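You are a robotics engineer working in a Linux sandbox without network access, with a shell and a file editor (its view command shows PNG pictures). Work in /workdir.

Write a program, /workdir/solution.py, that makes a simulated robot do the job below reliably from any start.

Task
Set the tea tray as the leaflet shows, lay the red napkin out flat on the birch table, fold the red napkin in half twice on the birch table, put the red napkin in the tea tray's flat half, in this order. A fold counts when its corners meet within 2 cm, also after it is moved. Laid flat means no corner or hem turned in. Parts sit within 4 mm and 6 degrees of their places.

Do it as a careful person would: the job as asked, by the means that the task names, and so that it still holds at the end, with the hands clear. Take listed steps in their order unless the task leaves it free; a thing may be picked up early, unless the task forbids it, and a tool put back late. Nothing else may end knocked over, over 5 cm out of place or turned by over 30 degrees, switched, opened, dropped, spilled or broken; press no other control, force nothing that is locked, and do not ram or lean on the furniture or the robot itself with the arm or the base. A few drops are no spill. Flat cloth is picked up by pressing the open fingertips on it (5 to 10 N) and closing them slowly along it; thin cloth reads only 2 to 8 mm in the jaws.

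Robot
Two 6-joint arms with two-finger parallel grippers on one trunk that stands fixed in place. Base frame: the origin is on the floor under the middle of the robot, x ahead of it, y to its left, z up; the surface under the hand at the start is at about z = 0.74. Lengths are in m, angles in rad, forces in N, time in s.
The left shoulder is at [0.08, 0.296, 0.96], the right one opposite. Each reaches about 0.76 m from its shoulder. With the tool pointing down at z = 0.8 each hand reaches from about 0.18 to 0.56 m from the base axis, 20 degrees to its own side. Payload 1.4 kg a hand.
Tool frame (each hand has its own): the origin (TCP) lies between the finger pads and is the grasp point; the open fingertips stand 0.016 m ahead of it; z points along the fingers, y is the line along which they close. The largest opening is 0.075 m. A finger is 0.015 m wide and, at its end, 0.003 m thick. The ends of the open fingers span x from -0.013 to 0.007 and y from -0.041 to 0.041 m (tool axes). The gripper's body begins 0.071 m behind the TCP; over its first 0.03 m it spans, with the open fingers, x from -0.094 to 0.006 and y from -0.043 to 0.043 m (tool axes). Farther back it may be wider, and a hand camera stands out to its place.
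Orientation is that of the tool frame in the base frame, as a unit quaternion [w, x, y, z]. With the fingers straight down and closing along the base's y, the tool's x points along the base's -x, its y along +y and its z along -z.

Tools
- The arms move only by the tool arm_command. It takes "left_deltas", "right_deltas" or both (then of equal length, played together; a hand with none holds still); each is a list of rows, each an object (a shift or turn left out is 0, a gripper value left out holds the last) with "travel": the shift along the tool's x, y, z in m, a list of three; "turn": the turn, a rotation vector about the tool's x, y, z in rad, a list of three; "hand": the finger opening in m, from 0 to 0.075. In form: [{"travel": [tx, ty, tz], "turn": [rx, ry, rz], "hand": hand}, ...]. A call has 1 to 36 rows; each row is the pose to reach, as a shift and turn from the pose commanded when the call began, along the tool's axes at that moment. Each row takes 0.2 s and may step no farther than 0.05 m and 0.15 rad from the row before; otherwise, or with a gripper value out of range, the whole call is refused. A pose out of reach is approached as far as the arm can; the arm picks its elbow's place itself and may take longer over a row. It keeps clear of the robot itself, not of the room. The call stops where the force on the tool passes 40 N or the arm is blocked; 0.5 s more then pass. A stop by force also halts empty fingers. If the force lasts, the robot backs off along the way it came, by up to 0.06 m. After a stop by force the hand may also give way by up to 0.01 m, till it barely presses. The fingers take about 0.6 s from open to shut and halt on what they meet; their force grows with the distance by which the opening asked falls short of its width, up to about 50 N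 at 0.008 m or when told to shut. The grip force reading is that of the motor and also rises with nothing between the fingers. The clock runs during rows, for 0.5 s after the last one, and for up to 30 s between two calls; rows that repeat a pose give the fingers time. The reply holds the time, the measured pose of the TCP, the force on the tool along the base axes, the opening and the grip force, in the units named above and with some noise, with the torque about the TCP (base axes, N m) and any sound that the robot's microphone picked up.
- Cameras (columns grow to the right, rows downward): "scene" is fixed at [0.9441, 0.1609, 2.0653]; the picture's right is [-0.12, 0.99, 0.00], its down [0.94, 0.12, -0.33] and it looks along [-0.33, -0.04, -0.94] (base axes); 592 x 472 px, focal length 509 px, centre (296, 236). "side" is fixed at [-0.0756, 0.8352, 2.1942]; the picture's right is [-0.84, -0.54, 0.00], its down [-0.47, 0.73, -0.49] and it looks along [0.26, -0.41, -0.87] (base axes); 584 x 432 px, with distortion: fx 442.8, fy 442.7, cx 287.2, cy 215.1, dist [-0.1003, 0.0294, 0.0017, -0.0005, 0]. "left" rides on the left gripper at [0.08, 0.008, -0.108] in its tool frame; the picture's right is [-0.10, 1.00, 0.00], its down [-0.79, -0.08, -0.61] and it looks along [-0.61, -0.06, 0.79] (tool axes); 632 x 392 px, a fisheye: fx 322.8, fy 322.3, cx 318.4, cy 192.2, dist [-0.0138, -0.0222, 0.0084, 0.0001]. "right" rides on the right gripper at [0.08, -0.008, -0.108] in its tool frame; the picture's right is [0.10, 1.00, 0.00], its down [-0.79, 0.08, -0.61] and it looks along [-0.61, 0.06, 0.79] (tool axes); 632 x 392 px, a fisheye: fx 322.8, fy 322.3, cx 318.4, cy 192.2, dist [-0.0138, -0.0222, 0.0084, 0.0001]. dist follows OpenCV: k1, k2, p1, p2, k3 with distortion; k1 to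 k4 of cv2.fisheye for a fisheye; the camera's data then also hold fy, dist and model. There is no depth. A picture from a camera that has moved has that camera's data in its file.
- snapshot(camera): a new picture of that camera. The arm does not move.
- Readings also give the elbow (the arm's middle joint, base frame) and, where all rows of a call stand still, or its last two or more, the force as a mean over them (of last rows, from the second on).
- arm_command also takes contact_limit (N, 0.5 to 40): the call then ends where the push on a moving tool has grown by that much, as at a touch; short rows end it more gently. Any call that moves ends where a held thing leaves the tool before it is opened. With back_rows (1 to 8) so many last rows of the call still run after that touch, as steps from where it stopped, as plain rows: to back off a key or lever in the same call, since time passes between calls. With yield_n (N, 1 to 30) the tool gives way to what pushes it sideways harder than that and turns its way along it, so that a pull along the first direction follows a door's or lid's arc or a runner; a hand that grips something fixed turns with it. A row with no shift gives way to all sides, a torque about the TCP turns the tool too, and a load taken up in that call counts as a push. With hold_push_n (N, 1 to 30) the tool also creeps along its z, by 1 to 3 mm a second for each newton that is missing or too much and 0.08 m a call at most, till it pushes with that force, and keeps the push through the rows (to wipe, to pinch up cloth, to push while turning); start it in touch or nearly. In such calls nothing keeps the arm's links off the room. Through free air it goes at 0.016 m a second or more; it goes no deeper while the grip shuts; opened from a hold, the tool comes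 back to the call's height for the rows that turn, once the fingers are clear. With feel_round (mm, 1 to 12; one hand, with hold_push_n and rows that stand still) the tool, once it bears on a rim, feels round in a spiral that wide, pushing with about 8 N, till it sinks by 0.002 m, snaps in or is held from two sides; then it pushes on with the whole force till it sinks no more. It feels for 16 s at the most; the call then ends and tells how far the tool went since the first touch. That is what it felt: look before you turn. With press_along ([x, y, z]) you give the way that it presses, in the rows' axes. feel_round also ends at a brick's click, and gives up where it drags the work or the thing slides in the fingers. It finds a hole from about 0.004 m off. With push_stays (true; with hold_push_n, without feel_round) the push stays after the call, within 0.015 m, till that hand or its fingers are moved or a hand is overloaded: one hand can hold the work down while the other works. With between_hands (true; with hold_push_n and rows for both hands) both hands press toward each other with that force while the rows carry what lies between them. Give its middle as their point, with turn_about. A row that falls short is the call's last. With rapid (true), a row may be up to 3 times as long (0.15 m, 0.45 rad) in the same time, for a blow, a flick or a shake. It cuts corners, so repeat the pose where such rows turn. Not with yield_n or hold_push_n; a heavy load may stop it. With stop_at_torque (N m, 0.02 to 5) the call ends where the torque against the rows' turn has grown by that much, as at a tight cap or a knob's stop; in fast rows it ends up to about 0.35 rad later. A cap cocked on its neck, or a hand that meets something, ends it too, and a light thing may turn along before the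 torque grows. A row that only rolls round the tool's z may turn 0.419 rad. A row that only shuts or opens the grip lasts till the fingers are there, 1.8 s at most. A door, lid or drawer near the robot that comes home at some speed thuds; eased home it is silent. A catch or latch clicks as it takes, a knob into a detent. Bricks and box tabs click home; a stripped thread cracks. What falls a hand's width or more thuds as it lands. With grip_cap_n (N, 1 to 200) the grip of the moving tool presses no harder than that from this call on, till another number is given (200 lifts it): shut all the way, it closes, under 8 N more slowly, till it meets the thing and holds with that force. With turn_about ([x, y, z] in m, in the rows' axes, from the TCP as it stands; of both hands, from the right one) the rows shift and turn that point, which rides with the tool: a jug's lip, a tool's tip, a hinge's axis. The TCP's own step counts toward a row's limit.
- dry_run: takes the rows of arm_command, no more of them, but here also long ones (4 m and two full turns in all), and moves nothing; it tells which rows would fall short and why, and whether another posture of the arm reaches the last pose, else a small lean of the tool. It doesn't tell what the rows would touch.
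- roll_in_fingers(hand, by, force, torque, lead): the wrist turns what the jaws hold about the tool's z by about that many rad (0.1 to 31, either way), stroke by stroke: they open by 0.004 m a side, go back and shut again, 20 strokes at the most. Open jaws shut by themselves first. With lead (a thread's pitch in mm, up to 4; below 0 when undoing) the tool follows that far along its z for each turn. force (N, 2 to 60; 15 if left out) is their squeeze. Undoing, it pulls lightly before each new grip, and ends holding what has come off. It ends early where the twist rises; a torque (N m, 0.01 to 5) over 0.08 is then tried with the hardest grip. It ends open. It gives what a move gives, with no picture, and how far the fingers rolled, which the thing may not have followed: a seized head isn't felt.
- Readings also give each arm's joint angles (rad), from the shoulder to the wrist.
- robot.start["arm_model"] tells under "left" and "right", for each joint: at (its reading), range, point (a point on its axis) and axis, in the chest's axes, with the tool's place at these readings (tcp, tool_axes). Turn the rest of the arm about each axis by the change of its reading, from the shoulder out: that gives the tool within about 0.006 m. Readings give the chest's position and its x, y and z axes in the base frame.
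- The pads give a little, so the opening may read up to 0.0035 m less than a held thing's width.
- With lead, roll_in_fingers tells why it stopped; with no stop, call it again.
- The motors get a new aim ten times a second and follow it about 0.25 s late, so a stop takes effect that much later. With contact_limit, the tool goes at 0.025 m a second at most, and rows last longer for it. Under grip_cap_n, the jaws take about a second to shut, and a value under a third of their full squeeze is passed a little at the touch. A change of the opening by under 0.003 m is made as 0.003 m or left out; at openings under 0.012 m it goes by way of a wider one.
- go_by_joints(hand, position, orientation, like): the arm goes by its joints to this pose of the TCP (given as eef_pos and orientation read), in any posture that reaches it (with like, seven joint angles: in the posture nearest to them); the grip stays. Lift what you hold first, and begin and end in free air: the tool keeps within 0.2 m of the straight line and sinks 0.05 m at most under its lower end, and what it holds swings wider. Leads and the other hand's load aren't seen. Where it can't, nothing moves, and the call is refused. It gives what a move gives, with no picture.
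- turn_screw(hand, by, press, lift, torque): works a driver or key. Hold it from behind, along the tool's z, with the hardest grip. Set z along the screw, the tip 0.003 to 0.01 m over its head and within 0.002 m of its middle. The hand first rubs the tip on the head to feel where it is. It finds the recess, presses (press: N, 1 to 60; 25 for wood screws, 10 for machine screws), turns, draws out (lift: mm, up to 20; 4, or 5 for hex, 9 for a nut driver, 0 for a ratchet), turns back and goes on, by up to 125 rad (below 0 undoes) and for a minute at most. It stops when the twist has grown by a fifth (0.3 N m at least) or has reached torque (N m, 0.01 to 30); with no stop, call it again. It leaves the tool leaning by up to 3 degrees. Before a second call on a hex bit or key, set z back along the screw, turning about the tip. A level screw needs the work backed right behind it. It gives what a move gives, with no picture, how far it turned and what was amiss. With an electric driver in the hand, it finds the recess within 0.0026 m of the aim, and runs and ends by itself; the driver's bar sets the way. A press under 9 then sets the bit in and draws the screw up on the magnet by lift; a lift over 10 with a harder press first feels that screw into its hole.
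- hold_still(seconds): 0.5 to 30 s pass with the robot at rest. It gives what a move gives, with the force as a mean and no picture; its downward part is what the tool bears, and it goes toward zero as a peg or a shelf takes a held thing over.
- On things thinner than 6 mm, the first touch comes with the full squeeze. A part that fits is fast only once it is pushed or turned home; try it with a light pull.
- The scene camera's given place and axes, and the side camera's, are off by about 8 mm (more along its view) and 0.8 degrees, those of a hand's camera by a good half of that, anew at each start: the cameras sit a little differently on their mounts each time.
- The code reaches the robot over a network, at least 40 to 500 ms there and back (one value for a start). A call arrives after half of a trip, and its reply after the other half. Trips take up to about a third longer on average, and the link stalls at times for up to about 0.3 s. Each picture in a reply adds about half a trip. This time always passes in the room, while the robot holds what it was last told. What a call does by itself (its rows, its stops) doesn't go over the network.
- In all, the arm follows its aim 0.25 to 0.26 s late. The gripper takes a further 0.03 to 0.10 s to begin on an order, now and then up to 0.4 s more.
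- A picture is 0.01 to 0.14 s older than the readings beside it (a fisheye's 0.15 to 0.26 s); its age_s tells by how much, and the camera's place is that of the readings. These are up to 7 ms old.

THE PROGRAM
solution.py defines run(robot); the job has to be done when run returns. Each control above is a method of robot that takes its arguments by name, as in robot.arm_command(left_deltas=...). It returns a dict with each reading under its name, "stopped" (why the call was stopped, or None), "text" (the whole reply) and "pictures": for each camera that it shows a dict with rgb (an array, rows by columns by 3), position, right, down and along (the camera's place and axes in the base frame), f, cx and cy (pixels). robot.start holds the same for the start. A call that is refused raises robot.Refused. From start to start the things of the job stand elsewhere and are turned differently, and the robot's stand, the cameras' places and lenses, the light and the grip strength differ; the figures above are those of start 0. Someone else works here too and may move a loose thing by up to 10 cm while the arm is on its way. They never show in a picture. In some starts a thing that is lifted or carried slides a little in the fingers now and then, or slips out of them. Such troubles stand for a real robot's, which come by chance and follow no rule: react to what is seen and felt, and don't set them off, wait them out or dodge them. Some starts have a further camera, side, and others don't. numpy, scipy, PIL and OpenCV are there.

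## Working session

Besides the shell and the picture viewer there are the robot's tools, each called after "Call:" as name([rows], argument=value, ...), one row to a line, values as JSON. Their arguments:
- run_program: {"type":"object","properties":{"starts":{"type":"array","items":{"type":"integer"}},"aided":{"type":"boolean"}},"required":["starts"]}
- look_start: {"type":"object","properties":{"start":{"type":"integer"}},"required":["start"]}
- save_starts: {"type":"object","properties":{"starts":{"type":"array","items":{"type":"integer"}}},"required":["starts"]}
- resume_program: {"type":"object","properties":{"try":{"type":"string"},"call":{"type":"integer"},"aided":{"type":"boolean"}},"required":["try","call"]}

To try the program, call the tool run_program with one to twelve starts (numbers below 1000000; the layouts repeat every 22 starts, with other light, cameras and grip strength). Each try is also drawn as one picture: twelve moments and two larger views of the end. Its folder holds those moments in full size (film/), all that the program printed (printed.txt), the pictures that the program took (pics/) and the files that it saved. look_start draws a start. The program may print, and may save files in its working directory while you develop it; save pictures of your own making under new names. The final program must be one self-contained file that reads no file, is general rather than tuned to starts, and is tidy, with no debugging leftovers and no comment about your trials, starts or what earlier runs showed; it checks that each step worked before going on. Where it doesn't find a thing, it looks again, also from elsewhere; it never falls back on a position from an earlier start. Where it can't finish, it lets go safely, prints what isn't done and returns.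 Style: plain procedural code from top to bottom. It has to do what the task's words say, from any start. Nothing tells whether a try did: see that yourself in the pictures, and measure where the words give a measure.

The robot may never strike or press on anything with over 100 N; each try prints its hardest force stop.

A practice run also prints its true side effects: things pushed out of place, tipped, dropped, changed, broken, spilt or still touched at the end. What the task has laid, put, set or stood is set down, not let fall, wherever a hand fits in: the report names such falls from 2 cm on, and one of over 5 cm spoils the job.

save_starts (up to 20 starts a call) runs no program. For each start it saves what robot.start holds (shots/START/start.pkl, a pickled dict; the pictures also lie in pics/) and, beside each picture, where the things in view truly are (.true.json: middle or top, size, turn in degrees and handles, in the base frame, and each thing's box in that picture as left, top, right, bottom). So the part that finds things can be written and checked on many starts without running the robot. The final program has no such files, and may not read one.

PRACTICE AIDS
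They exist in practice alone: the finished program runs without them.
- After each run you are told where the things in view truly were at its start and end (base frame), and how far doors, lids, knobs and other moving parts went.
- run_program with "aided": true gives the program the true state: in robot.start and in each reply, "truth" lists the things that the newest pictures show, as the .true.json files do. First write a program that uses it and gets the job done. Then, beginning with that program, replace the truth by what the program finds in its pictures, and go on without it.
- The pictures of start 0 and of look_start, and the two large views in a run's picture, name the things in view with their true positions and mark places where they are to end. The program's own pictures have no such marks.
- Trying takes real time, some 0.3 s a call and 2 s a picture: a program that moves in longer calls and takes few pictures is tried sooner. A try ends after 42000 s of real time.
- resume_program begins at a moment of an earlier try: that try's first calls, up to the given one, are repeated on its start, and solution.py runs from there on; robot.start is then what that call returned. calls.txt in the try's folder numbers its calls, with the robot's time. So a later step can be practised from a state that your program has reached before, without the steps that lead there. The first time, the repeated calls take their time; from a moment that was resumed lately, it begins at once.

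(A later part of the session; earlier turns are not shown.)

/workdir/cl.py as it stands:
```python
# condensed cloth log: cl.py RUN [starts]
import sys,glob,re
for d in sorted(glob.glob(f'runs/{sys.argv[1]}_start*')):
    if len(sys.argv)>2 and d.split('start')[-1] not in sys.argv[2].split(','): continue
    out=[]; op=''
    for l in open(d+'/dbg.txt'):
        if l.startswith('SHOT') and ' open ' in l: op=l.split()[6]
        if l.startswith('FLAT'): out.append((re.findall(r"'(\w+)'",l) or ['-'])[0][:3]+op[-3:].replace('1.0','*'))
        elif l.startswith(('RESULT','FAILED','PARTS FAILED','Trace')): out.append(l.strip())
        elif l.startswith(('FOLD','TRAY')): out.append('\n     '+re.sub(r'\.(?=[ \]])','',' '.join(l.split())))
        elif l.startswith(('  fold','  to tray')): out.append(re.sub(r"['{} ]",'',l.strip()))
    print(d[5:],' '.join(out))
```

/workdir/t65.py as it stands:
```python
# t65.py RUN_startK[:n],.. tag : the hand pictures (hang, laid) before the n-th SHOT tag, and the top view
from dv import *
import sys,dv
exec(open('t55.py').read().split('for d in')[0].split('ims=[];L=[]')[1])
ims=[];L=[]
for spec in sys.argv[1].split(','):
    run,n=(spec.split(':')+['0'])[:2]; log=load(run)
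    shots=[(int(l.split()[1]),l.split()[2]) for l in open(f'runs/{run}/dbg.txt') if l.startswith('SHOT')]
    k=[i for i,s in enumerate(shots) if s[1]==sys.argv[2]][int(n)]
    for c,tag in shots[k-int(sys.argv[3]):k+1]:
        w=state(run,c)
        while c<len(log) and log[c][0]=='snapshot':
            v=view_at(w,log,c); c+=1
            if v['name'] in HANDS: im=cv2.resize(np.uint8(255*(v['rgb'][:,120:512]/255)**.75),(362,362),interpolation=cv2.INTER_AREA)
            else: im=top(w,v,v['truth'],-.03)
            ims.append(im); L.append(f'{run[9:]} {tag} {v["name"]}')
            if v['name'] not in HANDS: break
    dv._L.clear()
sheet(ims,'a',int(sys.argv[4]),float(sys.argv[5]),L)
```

Call:
run_program(starts=[286,287,288,289,290,291,292,294,295,296,298,300], aided=true)

```text
start 286: the program ran to its end; ended at 413 s after 230 calls; force stops 1, the hardest at 40 N; side effects: none; picture: runs/114_start286/film.png
truly, at the start (base frame, m): wooden tea tray middle [0.517, 0.35, 0.751], turned -86.0 degrees; tea cup middle [0.338, 0.543, 0.784], turned 59.0 degrees; mint tea tin middle [0.294, 0.283, 0.778], turned -112.0 degrees; sugar pot middle [0.341, 0.213, 0.77], turned 107.0 degrees; tea infuser middle [0.315, 0.46, 0.775], turned -90.0 degrees; cup lid middle [0.315, 0.37, 0.763], turned -90.0 degrees; sugar pot lid middle [0.285, 0.121, 0.757], turned -139.0 degrees; red napkin middle [0.419, -0.223, 0.756], its own corners [[0.445, -0.117, 0.765], [0.452, -0.229, 0.741], [0.47, -0.364, 0.75], [0.321, -0.166, 0.741]], 35% lying open; birch table top [0.63, 0.17, 0.74], turned -90.0 degrees; tea tray's flat half top [0.522, 0.274, 0.745], turned -86.0 degrees; drying board middle [0.315, 0.34, 0.744], turned -90.0 degrees
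truly, at the end (base frame, m): wooden tea tray middle [0.517, 0.35, 0.751], turned -86.0 degrees; tea cup middle [0.338, 0.543, 0.784], turned 59.0 degrees; mint tea tin middle [0.294, 0.283, 0.778], turned -112.0 degrees; sugar pot middle [0.341, 0.213, 0.77], turned 107.0 degrees; tea infuser middle [0.315, 0.46, 0.775], turned -90.0 degrees; cup lid middle [0.315, 0.37, 0.763], turned -90.0 degrees; sugar pot lid middle [0.285, 0.121, 0.757], turned -139.0 degrees; red napkin middle [0.407, -0.095, 0.741], its own corners [[0.566, 0.059, 0.741], [0.552, -0.248, 0.748], [0.25, -0.249, 0.741], [0.257, 0.062, 0.741]], 98% lying open; birch table top [0.63, 0.17, 0.74], turned -90.0 degrees; tea tray's flat half top [0.522, 0.274, 0.745], turned -86.0 degrees; drying board middle [0.315, 0.34, 0.744], turned -90.0 degrees; moisture meter middle [0.25, -0.617, 0.91], turned 90.0 degrees; tea tray leaflet middle [0.764, 0.271, 0.873], turned -90.0 degrees
CRASH   File "solution.py", line 2466, in fold_twice
    (red, outline), inset = fold_once(w), 0.011
                            ~~~~~~~~~^^^
  File "solution.py", line 2460, in fold_once
    raise RuntimeError("the napkin could not be folded in half")
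RuntimeError: the napkin could not be folded in half

start 287: the program ran to its end; ended at 623 s after 310 calls; force stops 0; side effects: none; picture: runs/114_start287/film.png
truly, at the start (base frame, m): wooden tea tray middle [0.597, 0.328, 0.751], turned -90.0 degrees; tea cup middle [0.407, 0.533, 0.784], turned 14.0 degrees; mint tea tin middle [0.441, 0.246, 0.778], turned -9.0 degrees; sugar pot middle [0.429, 0.168, 0.77], turned 73.0 degrees; tea infuser middle [0.415, 0.41, 0.775], turned -90.0 degrees; cup lid middle [0.415, 0.32, 0.763], turned -90.0 degrees; sugar pot lid middle [0.392, 0.089, 0.757], turned -18.0 degrees; red napkin middle [0.475, -0.276, 0.756], its own corners [[0.496, -0.175, 0.761], [0.502, -0.27, 0.741], [0.552, -0.415, 0.761], [0.412, -0.248, 0.741]], 36% lying open; birch table top [0.73, 0.12, 0.74], turned -90.0 degrees; tea tray's flat half top [0.598, 0.251, 0.745], turned -90.0 degrees; drying board middle [0.415, 0.29, 0.744], turned -90.0 degrees
truly, at the end (base frame, m): wooden tea tray middle [0.597, 0.328, 0.751], turned -90.0 degrees; tea cup middle [0.407, 0.533, 0.784], turned 14.0 degrees; mint tea tin middle [0.441, 0.246, 0.778], turned -9.0 degrees; sugar pot middle [0.429, 0.168, 0.77], turned 73.0 degrees; tea infuser middle [0.415, 0.41, 0.775], turned -90.0 degrees; cup lid middle [0.415, 0.32, 0.763], turned -90.0 degrees; sugar pot lid middle [0.4, 0.135, 0.757], turned 59.0 degrees; red napkin middle [0.604, 0.259, 0.751], its own corners [[0.553, 0.167, 0.746], [0.566, 0.171, 0.753], [0.55, 0.166, 0.747], [0.547, 0.169, 0.746]], 24% lying open; birch table top [0.73, 0.12, 0.74], turned -90.0 degrees; tea tray's flat half top [0.598, 0.251, 0.745], turned -90.0 degrees; moisture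 meter middle [0.35, -0.667, 0.91], turned 90.0 degrees; copper watering jug middle [0.138, -0.731, 0.962], turned -70.0 degrees; drying board middle [0.415, 0.29, 0.744], turned -90.0 degrees; soaking bowl middle [-0.07, -0.68, 0.928], turned 90.0 degrees; seed jar lid middle [0.01, -0.85, 0.984], turned 90.0 degrees; seed jar middle [0.01, -0.85, 0.944], turned 90.0 degrees

start 288: the program ran to its end; ended at 401 s after 227 calls; force stops 0; side effects: none; picture: runs/114_start288/film.png
truly, at the start (base frame, m): wooden tea tray middle [0.506, 0.338, 0.751], turned -89.0 degrees; tea cup middle [0.294, 0.544, 0.784], turned 162.0 degrees; mint tea tin middle [0.306, 0.262, 0.778], turned -24.0 degrees; sugar pot middle [0.303, 0.187, 0.77], turned -136.0 degrees; tea infuser middle [0.293, 0.449, 0.775], turned -5.0 degrees; cup lid middle [0.281, 0.362, 0.763], turned 121.0 degrees; sugar pot lid middle [0.277, 0.111, 0.757], turned 56.0 degrees; red napkin middle [0.441, -0.239, 0.758], its own corners [[0.493, -0.146, 0.749], [0.486, -0.255, 0.741], [0.436, -0.402, 0.741], [0.358, -0.151, 0.741]], 37% lying open; birch table top [0.63, 0.17, 0.74], turned -90.0 degrees; tea tray's flat half top [0.508, 0.262, 0.745], turned -89.0 degrees; drying board middle [0.315, 0.34, 0.744], turned -90.0 degrees; tea tray leaflet middle [0.76, 0.258, 0.873], turned -96.0 degrees
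truly, at the end (base frame, m): wooden tea tray middle [0.506, 0.338, 0.751], turned -89.0 degrees; tea cup middle [0.294, 0.544, 0.784], turned 162.0 degrees; mint tea tin middle [0.306, 0.262, 0.778], turned -24.0 degrees; sugar pot middle [0.303, 0.187, 0.77], turned -136.0 degrees; tea infuser middle [0.293, 0.449, 0.775], turned -5.0 degrees; cup lid middle [0.281, 0.362, 0.763], turned 121.0 degrees; sugar pot lid middle [0.277, 0.111, 0.757], turned 56.0 degrees; red napkin middle [0.44, -0.17, 0.743], its own corners [[0.613, -0.151, 0.741], [0.35, -0.314, 0.747], [0.351, -0.314, 0.741], [0.6, -0.125, 0.741]], 49% lying open; birch table top [0.63, 0.17, 0.74], turned -90.0 degrees; tea tray's flat half top [0.508, 0.262, 0.745], turned -89.0 degrees; moisture meter middle [0.25, -0.617, 0.91], turned 90.0 degrees; copper watering jug middle [0.038, -0.681, 0.962], turned -70.0 degrees; drying board middle [0.315, 0.34, 0.744], turned -90.0 degrees; seedling tray middle [0.52, -0.66, 0.934], turned 90.0 degrees; soaking bowl middle [-0.17, -0.63, 0.928], turned 90.0 degrees
CRASH 
  File "solution.py", line 2466, in fold_twice
    (red, outline), inset = fold_once(w), 0.011
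                            ~~~~~~~~~^^^
  File "solution.py", line 2458, in fold_once
    raise RuntimeError("bad first fold")  #DBG
    ^^^^^^^^^^^^^^^^^^^^^^^^^^^^^^^^^^^^
RuntimeError: bad first fold

start 289: the program ran to its end; ended at 452 s after 249 calls; force stops 0; side effects: none; picture: runs/114_start289/film.png
truly, at the start (base frame, m): wooden tea tray middle [0.51, 0.28, 0.751], turned -90.0 degrees; tea cup middle [0.337, 0.496, 0.784], turned 13.0 degrees; mint tea tin middle [0.315, 0.234, 0.778], turned -90.0 degrees; sugar pot middle [0.315, 0.154, 0.77], turned -90.0 degrees; tea infuser middle [0.315, 0.41, 0.775], turned -90.0 degrees; cup lid middle [0.35, 0.333, 0.763], turned 3.0 degrees; sugar pot lid middle [0.315, 0.077, 0.757], turned -90.0 degrees; red napkin middle [0.444, -0.316, 0.758], its own corners [[0.508, -0.225, 0.765], [0.483, -0.339, 0.741], [0.423, -0.467, 0.741], [0.384, -0.219, 0.741]], 35% lying open; birch table top [0.63, 0.12, 0.74], turned -90.0 degrees; tea tray's flat half top [0.51, 0.204, 0.745], turned -90.0 degrees; drying board middle [0.315, 0.29, 0.744], turned -90.0 degrees
truly, at the end (base frame, m): wooden tea tray middle [0.51, 0.28, 0.751], turned -90.0 degrees; tea cup middle [0.337, 0.496, 0.784], turned 13.0 degrees; mint tea tin middle [0.315, 0.234, 0.778], turned -90.0 degrees; sugar pot middle [0.315, 0.154, 0.77], turned -90.0 degrees; tea infuser middle [0.315, 0.41, 0.775], turned -90.0 degrees; cup lid middle [0.35, 0.333, 0.763], turned 3.0 degrees; sugar pot lid middle [0.315, 0.077, 0.757], turned -90.0 degrees; red napkin middle [0.516, 0.201, 0.748], its own corners [[0.454, 0.116, 0.746], [0.462, 0.123, 0.754], [0.45, 0.118, 0.747], [0.452, 0.117, 0.746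]], 25% lying open; birch table top [0.63, 0.12, 0.74], turned -90.0 degrees; tea tray's flat half top [0.51, 0.204, 0.745], turned -90.0 degrees; moisture meter middle [0.25, -0.667, 0.91], turned 90.0 degrees; drying board middle [0.315, 0.29, 0.744], turned -90.0 degrees; copper watering jug middle [0.038, -0.731, 0.962], turned -70.0 degrees; seedling tray middle [0.52, -0.71, 0.934], turned 90.0 degrees

start 290: the program ran to its end; ended at 287 s after 165 calls; force stops 0; side effects: none; picture: runs/114_start290/film.png
truly, at the start (base frame, m): wooden tea tray middle [0.618, 0.302, 0.751], turned -90.0 degrees; tea cup middle [0.437, 0.5, 0.784], turned 177.0 degrees; mint tea tin middle [0.363, 0.216, 0.776], turned -172.0 degrees; sugar pot middle [0.448, 0.142, 0.77], turned 151.0 degrees; tea infuser middle [0.427, 0.395, 0.775], turned 178.0 degrees; cup lid middle [0.415, 0.32, 0.763], turned -90.0 degrees; sugar pot lid middle [0.39, 0.051, 0.757], turned -122.0 degrees; red napkin middle [0.54, -0.257, 0.759], its own corners [[0.582, -0.157, 0.756], [0.591, -0.281, 0.741], [0.547, -0.413, 0.741], [0.438, -0.173, 0.741]], 37% lying open; birch table top [0.73, 0.12, 0.74], turned -90.0 degrees; tea tray's flat half top [0.618, 0.226, 0.745], turned -90.0 degrees; drying board middle [0.415, 0.29, 0.744], turned -90.0 degrees
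truly, at the end (base frame, m): wooden tea tray middle [0.618, 0.304, 0.751], turned -90.0 degrees; tea cup middle [0.437, 0.5, 0.784], turned 177.0 degrees; mint tea tin middle [0.363, 0.216, 0.776], turned -172.0 degrees; sugar pot middle [0.448, 0.142, 0.77], turned 151.0 degrees; tea infuser middle [0.427, 0.395, 0.775], turned 178.0 degrees; cup lid middle [0.415, 0.32, 0.763], turned -90.0 degrees; sugar pot lid middle [0.39, 0.051, 0.757], turned -122.0 degrees; red napkin middle [0.455, -0.079, 0.74], its own corners [[0.628, -0.061, 0.741], [0.364, -0.217, 0.743], [0.357, -0.22, 0.741], [0.625, -0.063, 0.741]], 52% lying open; birch table top [0.73, 0.12, 0.74], turned -90.0 degrees; tea tray's flat half top [0.618, 0.227, 0.745], turned -90.0 degrees; moisture meter middle [0.35, -0.667, 0.91], turned 90.0 degrees; copper watering jug middle [0.138, -0.731, 0.962], turned -70.0 degrees; soaking bowl middle [-0.07, -0.68, 0.928], turned 90.0 degrees; drying board middle [0.415, 0.29, 0.744], turned -90.0 degrees; seed jar lid middle [0.01, -0.85, 0.984], turned 90.0 degrees; seed jar middle [0.01, -0.85, 0.944], turned 90.0 degrees
CRASH 
  File "solution.py", line 2466, in fold_twice
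    (red, outline), inset = fold_once(w), 0.011
                            ~~~~~~~~~^^^
  File "solution.py", line 2458, in fold_once
    raise RuntimeError("bad first fold")  #DBG
    ^^^^^^^^^^^^^^^^^^^^^^^^^^^^^^^^^^^^
RuntimeError: bad first fold

start 291: the program ran to its end; ended at 443 s after 267 calls; force stops 0; side effects: none; picture: runs/114_start291/film.png
truly, at the start (base frame, m): wooden tea tray middle [0.61, 0.28, 0.751], turned -90.0 degrees; tea cup middle [0.445, 0.522, 0.784], turned 81.0 degrees; mint tea tin middle [0.431, 0.219, 0.778], turned 89.0 degrees; sugar pot middle [0.395, 0.136, 0.77], turned -2.0 degrees; tea infuser middle [0.454, 0.409, 0.775], turned -5.0 degrees; cup lid middle [0.415, 0.32, 0.763], turned -90.0 degrees; sugar pot lid middle [0.399, 0.028, 0.753], turned -24.0 degrees; red napkin middle [0.483, -0.247, 0.756], its own corners [[0.554, -0.147, 0.747], [0.507, -0.269, 0.74], [0.499, -0.416, 0.741], [0.391, -0.177, 0.741]], 38% lying open; birch table top [0.73, 0.12, 0.74], turned -90.0 degrees; tea tray's flat half top [0.61, 0.204, 0.745], turned -90.0 degrees; drying board middle [0.415, 0.29, 0.744], turned -90.0 degrees
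truly, at the end (base frame, m): wooden tea tray middle [0.61, 0.28, 0.751], turned -90.0 degrees; tea cup middle [0.445, 0.522, 0.784], turned 81.0 degrees; mint tea tin middle [0.431, 0.219, 0.778], turned 89.0 degrees; sugar pot middle [0.395, 0.136, 0.77], turned -2.0 degrees; tea infuser middle [0.454, 0.409, 0.775], turned -5.0 degrees; cup lid middle [0.415, 0.32, 0.763], turned -90.0 degrees; sugar pot lid middle [0.417, 0.101, 0.757], turned 179.0 degrees; red napkin middle [0.616, 0.203, 0.748], its own corners [[0.541, 0.128, 0.746], [0.542, 0.134, 0.752], [0.536, 0.131, 0.747], [0.539, 0.129, 0.746]], 26% lying open; birch table top [0.73, 0.12, 0.74], turned -90.0 degrees; tea tray's flat half top [0.61, 0.204, 0.745], turned -90.0 degrees; moisture meter middle [0.35, -0.667, 0.91], turned 90.0 degrees; copper watering jug middle [0.138, -0.731, 0.962], turned -70.0 degrees; drying board middle [0.415, 0.29, 0.744], turned -90.0 degrees; soaking bowl middle [-0.07, -0.68, 0.928], turned 90.0 degrees; seed jar lid middle [0.01, -0.85, 0.984], turned 90.0 degrees; seed jar middle [0.01, -0.85, 0.944], turned 90.0 degrees

start 292: the program ran to its end; ended at 541 s after 283 calls; force stops 0; side effects: none; picture: runs/114_start292/film.png
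truly, at the start (base frame, m): wooden tea tray middle [0.61, 0.33, 0.751], turned -90.0 degrees; tea cup middle [0.418, 0.569, 0.784], turned 83.0 degrees; mint tea tin middle [0.469, 0.303, 0.775], turned 174.0 degrees; sugar pot middle [0.415, 0.204, 0.77], turned -90.0 degrees; tea infuser middle [0.383, 0.462, 0.775], turned -169.0 degrees; cup lid middle [0.362, 0.288, 0.76], turned -29.0 degrees; sugar pot lid middle [0.367, 0.085, 0.754], turned -91.0 degrees; red napkin middle [0.483, -0.253, 0.759], its own corners [[0.546, -0.15, 0.754], [0.513, -0.265, 0.741], [0.499, -0.401, 0.766], [0.389, -0.182, 0.741]], 32% lying open; birch table top [0.73, 0.17, 0.74], turned -90.0 degrees; tea tray's flat half top [0.61, 0.254, 0.745], turned -90.0 degrees; drying board middle [0.415, 0.34, 0.744], turned -90.0 degrees
truly, at the end (base frame, m): wooden tea tray middle [0.61, 0.33, 0.751], turned -90.0 degrees; tea cup middle [0.418, 0.569, 0.784], turned 83.0 degrees; mint tea tin middle [0.469, 0.303, 0.775], turned 174.0 degrees; sugar pot middle [0.415, 0.204, 0.77], turned -90.0 degrees; tea infuser middle [0.383, 0.462, 0.775], turned -169.0 degrees; cup lid middle [0.362, 0.288, 0.76], turned -29.0 degrees; sugar pot lid middle [0.367, 0.087, 0.754], turned -90.0 degrees; red napkin middle [0.614, 0.265, 0.751], its own corners [[0.531, 0.219, 0.746], [0.535, 0.2, 0.753], [0.524, 0.202, 0.747], [0.525, 0.218, 0.747]], 25% lying open; birch table top [0.73, 0.17, 0.74], turned -90.0 degrees; tea tray's flat half top [0.61, 0.254, 0.745], turned -90.0 degrees; moisture meter middle [0.35, -0.617, 0.91], turned 90.0 degrees; copper watering jug middle [0.138, -0.681, 0.962], turned -70.0 degrees; drying board middle [0.415, 0.34, 0.744], turned -90.0 degrees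; seed jar middle [0.01, -0.8, 0.944], turned 90.0 degrees; seedling tray middle [0.62, -0.66, 0.934], turned 90.0 degrees

start 294: the program ran to its end; ended at 504 s after 237 calls; force stops 0; side effects: none; picture: runs/114_start294/film.png
truly, at the start (base frame, m): wooden tea tray middle [0.56, 0.23, 0.751], turned -90.0 degrees; tea cup middle [0.343, 0.505, 0.781], turned -78.0 degrees; mint tea tin middle [0.381, 0.192, 0.778], turned 75.0 degrees; sugar pot middle [0.308, 0.122, 0.766], turned 0.0 degrees; tea infuser middle [0.395, 0.366, 0.775], turned -42.0 degrees; cup lid middle [0.365, 0.27, 0.763], turned -90.0 degrees; sugar pot lid middle [0.365, 0.027, 0.757], turned -90.0 degrees; red napkin middle [0.475, -0.334, 0.758], its own corners [[0.541, -0.241, 0.759], [0.506, -0.34, 0.74], [0.488, -0.467, 0.741], [0.382, -0.24, 0.741]], 34% lying open; birch table top [0.68, 0.07, 0.74], turned -90.0 degrees; tea tray's flat half top [0.56, 0.154, 0.745], turned -90.0 degrees; drying board middle [0.365, 0.24, 0.744], turned -90.0 degrees
truly, at the end (base frame, m): wooden tea tray middle [0.56, 0.23, 0.751], turned -90.0 degrees; tea cup middle [0.343, 0.505, 0.781], turned -78.0 degrees; mint tea tin middle [0.381, 0.192, 0.778], turned 75.0 degrees; sugar pot middle [0.308, 0.122, 0.766], turned 0.0 degrees; tea infuser middle [0.395, 0.366, 0.775], turned -42.0 degrees; cup lid middle [0.365, 0.27, 0.763], turned -90.0 degrees; sugar pot lid middle [0.365, 0.027, 0.757], turned -90.0 degrees; red napkin middle [0.34, -0.14, 0.744], its own corners [[0.262, -0.196, 0.74], [0.28, -0.223, 0.745], [0.274, -0.219, 0.741], [0.244, -0.184, 0.735]], 29% lying open; birch table top [0.68, 0.07, 0.74], turned -90.0 degrees;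 tea tray's flat half top [0.56, 0.154, 0.745], turned -90.0 degrees; moisture meter middle [0.3, -0.717, 0.91], turned 90.0 degrees; copper watering jug middle [0.088, -0.781, 0.962], turned -70.0 degrees; drying board middle [0.365, 0.24, 0.744], turned -90.0 degrees
CRASH e 2599, in run
    try: _run(robot)
         ~~~~^^^^^^^
  File "solution.py", line 2548, in run
    fold_twice(w)
    ~~~~~~~~~~^^^
  File "solution.py", line 2476, in fold_twice
    raise RuntimeError("bad second fold")  #DBG
    ^^^^^^^^^^^^^^^^^^^^^^^^^^^^^^^^^^^^^
RuntimeError: bad second fold

start 295: the program ran to its end; ended at 447 s after 260 calls; force stops 0; side effects: none; picture: runs/114_start295/film.png
truly, at the start (base frame, m): wooden tea tray middle [0.502, 0.376, 0.751], turned -91.0 degrees; tea cup middle [0.284, 0.558, 0.784], turned 169.0 degrees; mint tea tin middle [0.285, 0.292, 0.778], turned 147.0 degrees; sugar pot middle [0.276, 0.215, 0.77], turned 24.0 degrees; tea infuser middle [0.315, 0.46, 0.775], turned -90.0 degrees; cup lid middle [0.266, 0.382, 0.761], turned -172.0 degrees; sugar pot lid middle [0.315, 0.127, 0.757], turned -90.0 degrees; red napkin middle [0.469, -0.254, 0.758], its own corners [[0.477, -0.165, 0.764], [0.503, -0.249, 0.741], [0.53, -0.391, 0.741], [0.34, -0.208, 0.741]], 36% lying open; birch table top [0.63, 0.17, 0.74], turned -90.0 degrees; tea tray's flat half top [0.501, 0.3, 0.745], turned -91.0 degrees; drying board middle [0.315, 0.34, 0.744], turned -90.0 degrees; tea tray leaflet middle [0.74, 0.302, 0.873], turned -87.0 degrees
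truly, at the end (base frame, m): wooden tea tray middle [0.502, 0.376, 0.751], turned -91.0 degrees; tea cup middle [0.284, 0.558, 0.784], turned 169.0 degrees; mint tea tin middle [0.285, 0.292, 0.778], turned 147.0 degrees; sugar pot middle [0.276, 0.215, 0.77], turned 24.0 degrees; tea infuser middle [0.315, 0.46, 0.775], turned -90.0 degrees; cup lid middle [0.266, 0.382, 0.761], turned -172.0 degrees; sugar pot lid middle [0.318, 0.218, 0.757], turned 63.0 degrees; red napkin middle [0.499, 0.296, 0.748], its own corners [[0.429, 0.217, 0.746], [0.43, 0.229, 0.758], [0.425, 0.223, 0.747], [0.423, 0.222, 0.746]], 26% lying open; birch table top [0.63, 0.17, 0.74], turned -90.0 degrees; tea tray's flat half top [0.501, 0.3, 0.745], turned -91.0 degrees; moisture meter middle [0.25, -0.617, 0.91], turned 90.0 degrees; copper watering jug middle [0.038, -0.681, 0.962], turned -70.0 degrees; drying board middle [0.315, 0.34, 0.744], turned -90.0 degrees; seedling tray middle [0.52, -0.66, 0.934], turned 90.0 degrees

start 296: the program ran to its end; ended at 440 s after 235 calls; force stops 0; side effects: none; picture: runs/114_start296/film.png
truly, at the start (base frame, m): wooden tea tray middle [0.51, 0.38, 0.751], turned -90.0 degrees; tea cup middle [0.261, 0.623, 0.781], turned 161.0 degrees; mint tea tin middle [0.265, 0.33, 0.776], turned 120.0 degrees; sugar pot middle [0.368, 0.233, 0.767], turned -83.0 degrees; tea infuser middle [0.371, 0.626, 0.772], turned -72.0 degrees; cup lid middle [0.267, 0.42, 0.761], turned 122.0 degrees; sugar pot lid middle [0.294, 0.174, 0.757], turned -114.0 degrees; red napkin middle [0.37, -0.21, 0.757], its own corners [[0.397, -0.118, 0.757], [0.402, -0.218, 0.741], [0.412, -0.363, 0.741], [0.249, -0.178,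 0.741]], 37% lying open; birch table top [0.63, 0.22, 0.74], turned -90.0 degrees; tea tray's flat half top [0.51, 0.304, 0.745], turned -90.0 degrees; drying board middle [0.315, 0.39, 0.744], turned -90.0 degrees
truly, at the end (base frame, m): wooden tea tray middle [0.51, 0.38, 0.751], turned -90.0 degrees; tea cup middle [0.261, 0.623, 0.781], turned 161.0 degrees; mint tea tin middle [0.265, 0.33, 0.776], turned 120.0 degrees; sugar pot middle [0.368, 0.233, 0.767], turned -83.0 degrees; tea infuser middle [0.371, 0.626, 0.772], turned -72.0 degrees; cup lid middle [0.267, 0.42, 0.761], turned 122.0 degrees; sugar pot lid middle [0.294, 0.174, 0.757], turned -114.0 degrees; red napkin middle [0.306, -0.05, 0.744], its own corners [[0.222, -0.114, 0.741], [0.238, -0.132, 0.743], [0.197, -0.051, 0.735], [0.2, -0.051, 0.727]], 30% lying open; birch table top [0.63, 0.22, 0.74], turned -90.0 degrees; tea tray's flat half top [0.51, 0.304, 0.745], turned -90.0 degrees; moisture meter middle [0.25, -0.567, 0.91], turned 90.0 degrees; copper watering jug middle [0.038, -0.631, 0.962], turned -70.0 degrees; drying board middle [0.315, 0.39, 0.744], turned -90.0 degrees; seedling tray middle [0.52, -0.61, 0.934], turned 90.0 degrees; soaking bowl middle [-0.17, -0.58, 0.928], turned 90.0 degrees
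CRASH e 2599, in run
    try: _run(robot)
         ~~~~^^^^^^^
  File "solution.py", line 2548, in run
    fold_twice(w)
    ~~~~~~~~~~^^^
  File "solution.py", line 2476, in fold_twice
    raise RuntimeError("bad second fold")  #DBG
    ^^^^^^^^^^^^^^^^^^^^^^^^^^^^^^^^^^^^^
RuntimeError: bad second fold

start 298: the program ran to its end; ended at 498 s after 257 calls; force stops 0; side effects: none; picture: runs/114_start298/film.png
truly, at the start (base frame, m): wooden tea tray middle [0.563, 0.294, 0.751], turned -92.0 degrees; tea cup middle [0.417, 0.553, 0.781], turned -53.0 degrees; mint tea tin middle [0.342, 0.226, 0.778], turned -7.0 degrees; sugar pot middle [0.313, 0.157, 0.767], turned -17.0 degrees; tea infuser middle [0.391, 0.425, 0.775], turned 56.0 degrees; cup lid middle [0.365, 0.32, 0.763], turned -90.0 degrees; sugar pot lid middle [0.315, 0.083, 0.754], turned 167.0 degrees; red napkin middle [0.453, -0.322, 0.757], its own corners [[0.495, -0.206, 0.766], [0.474, -0.309, 0.741], [0.489, -0.489, 0.741], [0.329, -0.26, 0.741]], 38% lying open; birch table top [0.68, 0.12, 0.74], turned -90.0 degrees; tea tray's flat half top [0.56, 0.218, 0.745], turned -92.0 degrees; drying board middle [0.365, 0.29, 0.744], turned -90.0 degrees
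truly, at the end (base frame, m): wooden tea tray middle [0.563, 0.294, 0.751], turned -92.0 degrees; tea cup middle [0.417, 0.553, 0.781], turned -53.0 degrees; mint tea tin middle [0.342, 0.226, 0.778], turned -7.0 degrees; sugar pot middle [0.313, 0.157, 0.767], turned -17.0 degrees; tea infuser middle [0.391, 0.425, 0.775], turned 56.0 degrees; cup lid middle [0.365, 0.32, 0.763], turned -90.0 degrees; sugar pot lid middle [0.315, 0.083, 0.754], turned 167.0 degrees; red napkin middle [0.576, 0.22, 0.749], its own corners [[0.513, 0.135, 0.746], [0.519, 0.139, 0.75], [0.511, 0.142, 0.747], [0.51, 0.138, 0.746]], 25% lying open; birch table top [0.68, 0.12, 0.74], turned -90.0 degrees; tea tray's flat half top [0.56, 0.218, 0.745], turned -92.0 degrees; moisture meter middle [0.3, -0.667, 0.91], turned 90.0 degrees; copper watering jug middle [0.088, -0.731, 0.962], turned -70.0 degrees; drying board middle [0.365, 0.29, 0.744], turned -90.0 degrees; seedling tray middle [0.57, -0.71, 0.934], turned 90.0 degrees

start 300: the program ran to its end; ended at 615 s after 319 calls; force stops 0; side effects: none; picture: runs/114_start300/film.png
truly, at the start (base frame, m): wooden tea tray middle [0.56, 0.38, 0.751], turned -90.0 degrees; tea cup middle [0.343, 0.626, 0.784], turned -107.0 degrees; mint tea tin middle [0.335, 0.328, 0.778], turned -161.0 degrees; sugar pot middle [0.333, 0.254, 0.77], turned -13.0 degrees; tea infuser middle [0.329, 0.514, 0.775], turned -77.0 degrees; cup lid middle [0.396, 0.416, 0.763], turned -23.0 degrees; sugar pot lid middle [0.365, 0.177, 0.757], turned -90.0 degrees; red napkin middle [0.46, -0.17, 0.758], its own corners [[0.498, -0.087, 0.764], [0.493, -0.185, 0.741], [0.463, -0.328, 0.763], [0.351, -0.099,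 0.741]], 37% lying open; birch table top [0.68, 0.22, 0.74], turned -90.0 degrees; tea tray's flat half top [0.56, 0.304, 0.745], turned -90.0 degrees; drying board middle [0.365, 0.39, 0.744], turned -90.0 degrees
truly, at the end (base frame, m): wooden tea tray middle [0.56, 0.38, 0.751], turned -90.0 degrees; tea cup middle [0.343, 0.626, 0.784], turned -107.0 degrees; mint tea tin middle [0.335, 0.328, 0.778], turned -161.0 degrees; sugar pot middle [0.333, 0.254, 0.77], turned -13.0 degrees; tea infuser middle [0.329, 0.514, 0.775], turned -77.0 degrees; cup lid middle [0.396, 0.416, 0.763], turned -23.0 degrees; sugar pot lid middle [0.371, 0.205, 0.757], turned -50.0 degrees; red napkin middle [0.563, 0.307, 0.748], its own corners [[0.489, 0.238, 0.746], [0.481, 0.245, 0.752], [0.48, 0.246, 0.747], [0.483, 0.242, 0.746]], 26% lying open; birch table top [0.68, 0.22, 0.74], turned -90.0 degrees; tea tray's flat half top [0.56, 0.304, 0.745], turned -90.0 degrees; moisture meter middle [0.3, -0.567, 0.91], turned 90.0 degrees; copper watering jug middle [0.088, -0.631, 0.962], turned -70.0 degrees; drying board middle [0.365, 0.39, 0.744], turned -90.0 degrees; soaking bowl middle [-0.12, -0.58, 0.928], turned 90.0 degrees; seedling tray middle [0.57, -0.61, 0.934], turned 90.0 degrees
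```

```bash
cd /workdir && python3 cl.py 114 | cut -c1-220 && python3 t78.py 114; grep -h lying runs/114*/dbg.txt | tr -d '\n'
```

```text
114_start286 RESULT variant 0 0.017 -.35 spr.46 com.62 dra.78 lay.72 dip.98 fold-infNone -.97 fold-infNone -.98 fold-infNone -.98 fold-infNone -.97 fold-infNone Traceback (most recent call last):
114_start287 RESULT variant 1 0.021 -.36 spr.48 com.65 dra.76 lay.72 dra.98 dra.98 fold-infNone -.98 fold2.53l:[(-91,20),(-132,39)],r:[(89,10),(30,36)] 
     FOLD1 10:311 20:323 21:13 30:9 31:305 32:317 [155 320 151 313] 4 0.503 fold0.16l:[(-59,40),(-90,41)],r:[(-239,40),(90,22)] 
     FOLD2 10:7 20:7 21:10 30:7 31:9 32:4 [160 155 154 155] 3 0.252 totray0.08l:[(29,20),(31,40)] 
     TRAY 10:15 20:3 21:17 30:6 31:20 32:4 [169 171 137 139] 16 0.245
114_start288 RESULT variant 0 0.013 -.37 spr.69 com.82 lay.72 dip.91 lay.78 dip* fold1.99l:[(-88,20),(-132,44)],r:[(-268,20),(12,38)] 
     FOLD1 10:309 20:308 21:6 30:29 31:313 32:312 [135 314 149 303] 19 0.46 Traceback (most recent call last):
114_start289 RESULT variant 1 0.017 -.35 spr.81 com.88 mis0.9 com.99 fold1.84l:[(-88,10),(-148,42)],r:[(-268,20),(-20,31)] 
     FOLD1 10:308 20:316 21:10 30:6 31:307 32:316 [149 313 156 311] 6 0.495 fold0.06l:[(-76,40),(-90,48)],r:[(-256,40),(90,41)] 
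     FOLD2 10:14 20:9 21:13 30:3 31:13 32:6 [155 151 158 157] 3 0.25 totray0.33l:[(-138,0),(-121,30)] 
     TRAY 10:13 20:4 21:14 30:2 31:14 32:2 [168 166 142 147] 7 0.252
114_start290 RESULT variant 0 0.021 -.37 spr.69 com0.8 lay.76 dip.99 fold2.26l:[(86,20),(30,36)],r:[(86,10),(48,39)] 
     FOLD1 10:306 20:314 21:7 30:3 31:303 32:310 [154 309 154 333] 4 0.511 Traceback (most recent call last):
114_start291 RESULT variant 1 0.013 -.38 spr.56 com.61 lay.69 dip.99 dra.99 fold2.35l:[(-86,30),(-132,39)],r:[(-266,0),(30,35)] 
     FOLD1 10:310 20:320 21:11 30:7 31:307 32:317 [157 318 150 316] 5 0.507 fold0.34l:[(-57,40),(-90,49)],r:[(-237,30),(90,22)] 
     FOLD2 10:9 20:8 21:11 30:3 31:8 32:5 [160 156 152 161] 4 0.257 totray0.0l:[(45,30),(45,42)] 
     TRAY 10:8 20:5 21:8 30:2 31:8 32:3 [162 154 157 165] 4 0.263
114_start292 RESULT variant 0 0.017 -.32 spr.64 com.64 dra.61 lay0.7 dip.98 dra.99 fold2.85l:[(-81,10),(-132,35)],r:[(-261,0),(30,35)] 
     FOLD1 10:309 20:318 21:10 30:7 31:302 32:312 [157 317 152 316] 4 0.509 fold0.58l:[(-57,40),(-90,49)],r:[(-237,30),(90,22)] 
     FOLD2 10:30 20:26 21:16 30:11 31:25 32:17 [156 147 146 155] 4 0.237 totray0.29l:[(41,10),(44,42)] 
     TRAY 10:20 20:18 21:12 30:6 31:21 32:16 [171 154 146 160] 7 0.256
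114_start294 RESULT variant 0 0.013 -.34 spr.67 com.68 lay.71 dip* dra* fold2.29l:[(-91,30),(-117,44)],r:[(89,20),(27,38)] 
     FOLD1 10:310 20:314 21:20 30:8 31:308 32:313 [141 311 152 316] 11 0.481 fold0.32l:[(-45,40),(-90,49)],r:[(-45,30),(-90,22)] 
     FOLD2 10:32 20:25 21:8 30:22 31:54 32:46 [184 151 152 166] 13 0.269 Traceback (most recent call last):
114_start295 RESULT variant 1 0.017 -.36 spr.71 com.86 lay.71 dip* fold2.27l:[(-85,10),(-150,36)],r:[(-265,20),(-5,31)] 
     FOLD1 10:308 20:313 21:11 30:5 31:309 32:315 [144 315 156 311] 11 0.49 fold-0.15l:[(-61,40),(-90,48)],r:[(-61,30),(-90,36)] 
     FOLD2 10:15 20:5 21:14 30:9 31:15 32:4 [156 152 157 156] 3 0.251 totray0.36l:[(41,10),(45,33)] 
     TRAY 10:17 20:7 21:13 30:7 31:15 32:2 [169 167 152 153] 6 0.265
114_start296 RESULT variant 0 0.021 -.37 spr.62 com.81 dra.87 lay.77 dip.99 fold2.37l:[(-79,0),(-135,35)],r:[(-259,20),(80,30)] 
     FOLD1 10:309 20:327 21:25 30:8 31:300 32:318 [151 324 156 312] 15 0.496 fold0.22l:[(-44,40),(-90,48)],r:[(-44,30),(-90,36)] 
     FOLD2 10:24 20:68 21:91 30:68 31:90 32:8 [228 145 145 207] 12 0.321 Traceback (most recent call last):
114_start298 RESULT variant 0 0.017 -.38 spr.71 com.73 lay0.7 dip* fold2.26l:[(-85,10),(-135,36)],r:[(-265,20),(45,40)] 
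     FOLD1 10:308 20:311 21:5 30:1 31:307 32:311 [156 311 156 317] 3 0.509 fold-0.47l:[(-45,48),(-73,47)],r:[(-45,20),(-90,36)] 
     FOLD2 10:7 20:5 21:5 30:3 31:5 32:1 [155 148 154 150] 4 0.239 totray0.33l:[(-144,10),(-122,30)] 
     TRAY 10:8 20:7 21:9 30:4 31:9 32:4 [165 174 144 138] 8 0.246
114_start300 RESULT variant 0 0.013 -.37 spr.67 com.69 mis.68 com.77 lay.74 dip.99 dra.99 fold2.71l:[(-85,0),(-132,35)],r:[(-265,0),(48,35)] 
     FOLD1 10:309 20:315 21:8 30:6 31:306 32:313 [155 316 153 315] 5 0.505 fold0.67l:[(-62,40),(-90,41)],r:[(-242,30),(90,31)] 
     FOLD2 10:18 20:15 21:8 30:10 31:11 32:5 [149 143 150 154] 6 0.231 totray0.29l:[(38,10),(46,42)] 
     TRAY 10:12 20:12 21:5 30:7 31:7 32:5 [162 157 149 168] 7 0.26
287  d  90 z 64, 12 yaw -0, -0 w 20, 31 | d  91 dz 20 swing   0,  19 yaw -3, -3 tip  -7 | side out  -1 in  -4 along out   1 in   1 in-out   7 gap  10
289  d  91 z 64,  9 yaw  2,  1 w 20, 36 | d  91 dz 15 swing   4,   6 yaw -0, -3 tip -28 | side out  12 in   2 along out  -4 in  -6 in-out   4 gap  15
291  d  97 z 64,  7 yaw  0, -0 w 19, 36 | d  98 dz 25 swing   8,   9 yaw -2, -3 tip  -6 | side out   6 in  -4 along out  -5 in  -3 in-out   2 gap  11
292  d  93 z 64,  9 yaw  2,  2 w 21, 29 | d  92 dz 23 swing   8,   9 yaw -2, -3 tip  -7 | side out -28 in -17 along out   8 in   0 in-out  11 gap  30
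294  d  86 z 63, 11 yaw  0,  1 w 20,120 | d  84 dz 19 swing   9,  10 yaw -5, -4 tip  -4 | side out -27 in -35 along out  18 in  30 in-out  12 gap  54
295  d  90 z 63,  9 yaw  1,  1 w 29, 31 | d  87 dz 20 swing   6,   4 yaw -2, -5 tip -27 | side out  10 in  -3 along out   0 in   3 in-out   6 gap  16
296  d  94 z 65,  9 yaw -3, -2 w 20,125 | d  96 dz 24 swing   5,   1 yaw -4, -7 tip -25 | side out -18 in  -0 along out  16 in  -3 in-out  32 gap  91
298  d  95 z 65, 11 yaw  0,  1 w 21, 30 | d  94 dz 23 swing  -0,  -3 yaw-16, -2 tip -11 | side out  -5 in  -1 along out   0 in  -1 in-out   4 gap   7
300  d  93 z 64,  8 yaw  1,  0 w 21, 34 | d  92 dz 19 swing   1,  -1 yaw -1, -2 tip  -8 | side out  12 in   3 along out -12 in  -4 in-out   6 gap  18
  lying True 125  lying True 124  lying True 109  lying True 127  lying True 141  lying True 92  lying True 127  lying True 118  lying True 103  lying True 138  lying True 123  lying True 130
```

```bash
cd /workdir && python3 t55.py 114 fold1 6 0.7 && cp v/a.png v/b.png && python3 t65.py 114_start292,114_start294,114_start296 fold2 4 7 0.55; grep -v -e CHECK -e press -e above runs/114_start286/dbg.txt | tail -32 | cut -c1-220
```

```text
  cloth shift left [-0. -0.] 0.99
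  look 185 [ 0.   0.   0.5 30. ] [-1.8 -1.3 -4.4  0.6 -1.8  3.5  0.   0.   0.   0.   0. ]
  cloth shift right [-0. -2.] 0.99
SHOT 199 flat t 358 open 0.98 top 8 sides [307, 303, 311, 313] diag [441, 431] z [1, 8, 1, 1] w [752, 744]
FLAT [] 0.987 [305. 306. 312. 311.] [5. 4. 5. 4.] 5 far flat True
  fold -inf None
  slide 0.61 {'l': [(-150, 0), (-150, 0)], 'r': [(30, 0), (30, 0)]} {'l': [[0.18, -0.15], [0.18, -0.15]], 'r': [[0.17, -0.38], [0.17, -0.38]]}
  look 203 [ 1.    3.    0.27 15.  ] [ 1.  -1.8 -0.5  4.2  2.  -0.8 -0.1 -0.  -0.4  0.   0. ]
  cloth shift left [-0. -0.] 1.0
  look 204 [ 1.    2.    0.57 43.  ] [ 3.1 -2.3 -4.1 -1.9 -0.4  1.5 -0.   0.  -0.   0.   0. ]
  cloth shift right [-0. -0.] 1.0
SHOT 216 flat t 389 open 0.97 top 8 sides [307, 303, 310, 308] diag [441, 428] z [1, 8, 1, 1] w [752, 752]
FLAT [] 0.981 [306. 307. 306. 310.] [6. 6. 6. 2.] 5 far flat True
  fold -inf None
  slide 0.61 {'l': [(-150, 0), (-150, 0)], 'r': [(30, 0), (30, 0)]} {'l': [[0.18, -0.15], [0.18, -0.15]], 'r': [[0.17, -0.38], [0.17, -0.38]]}
  look 220 [ 1.    3.    0.35 20.  ] [ 2.3 -1.9 -0.2  3.5  2.9 -3.1 -0.2 -0.  -0.8  0.   0. ]
  cloth shift left [-0. -0.] 0.99
  look 221 [ 1.    1.    0.59 44.  ] [ 3.  -2.7 -3.9 -2.1 -0.9  0.3 -0.   0.  -0.   0.   0. ]
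  cloth shift right [-0. -0.] 0.99
Traceback (most recent call last):
  File "solution.py", line 2599, in run
    try: _run(robot)
         ~~~~^^^^^^^
  File "solution.py", line 2548, in run
    fold_twice(w)
    ~~~~~~~~~~^^^
  File "solution.py", line 2466, in fold_twice
    (red, outline), inset = fold_once(w), 0.011
                            ~~~~~~~~~^^^
  File "solution.py", line 2460, in fold_once
    raise RuntimeError("the napkin could not be folded in half")
RuntimeError: the napkin could not be folded in half
```

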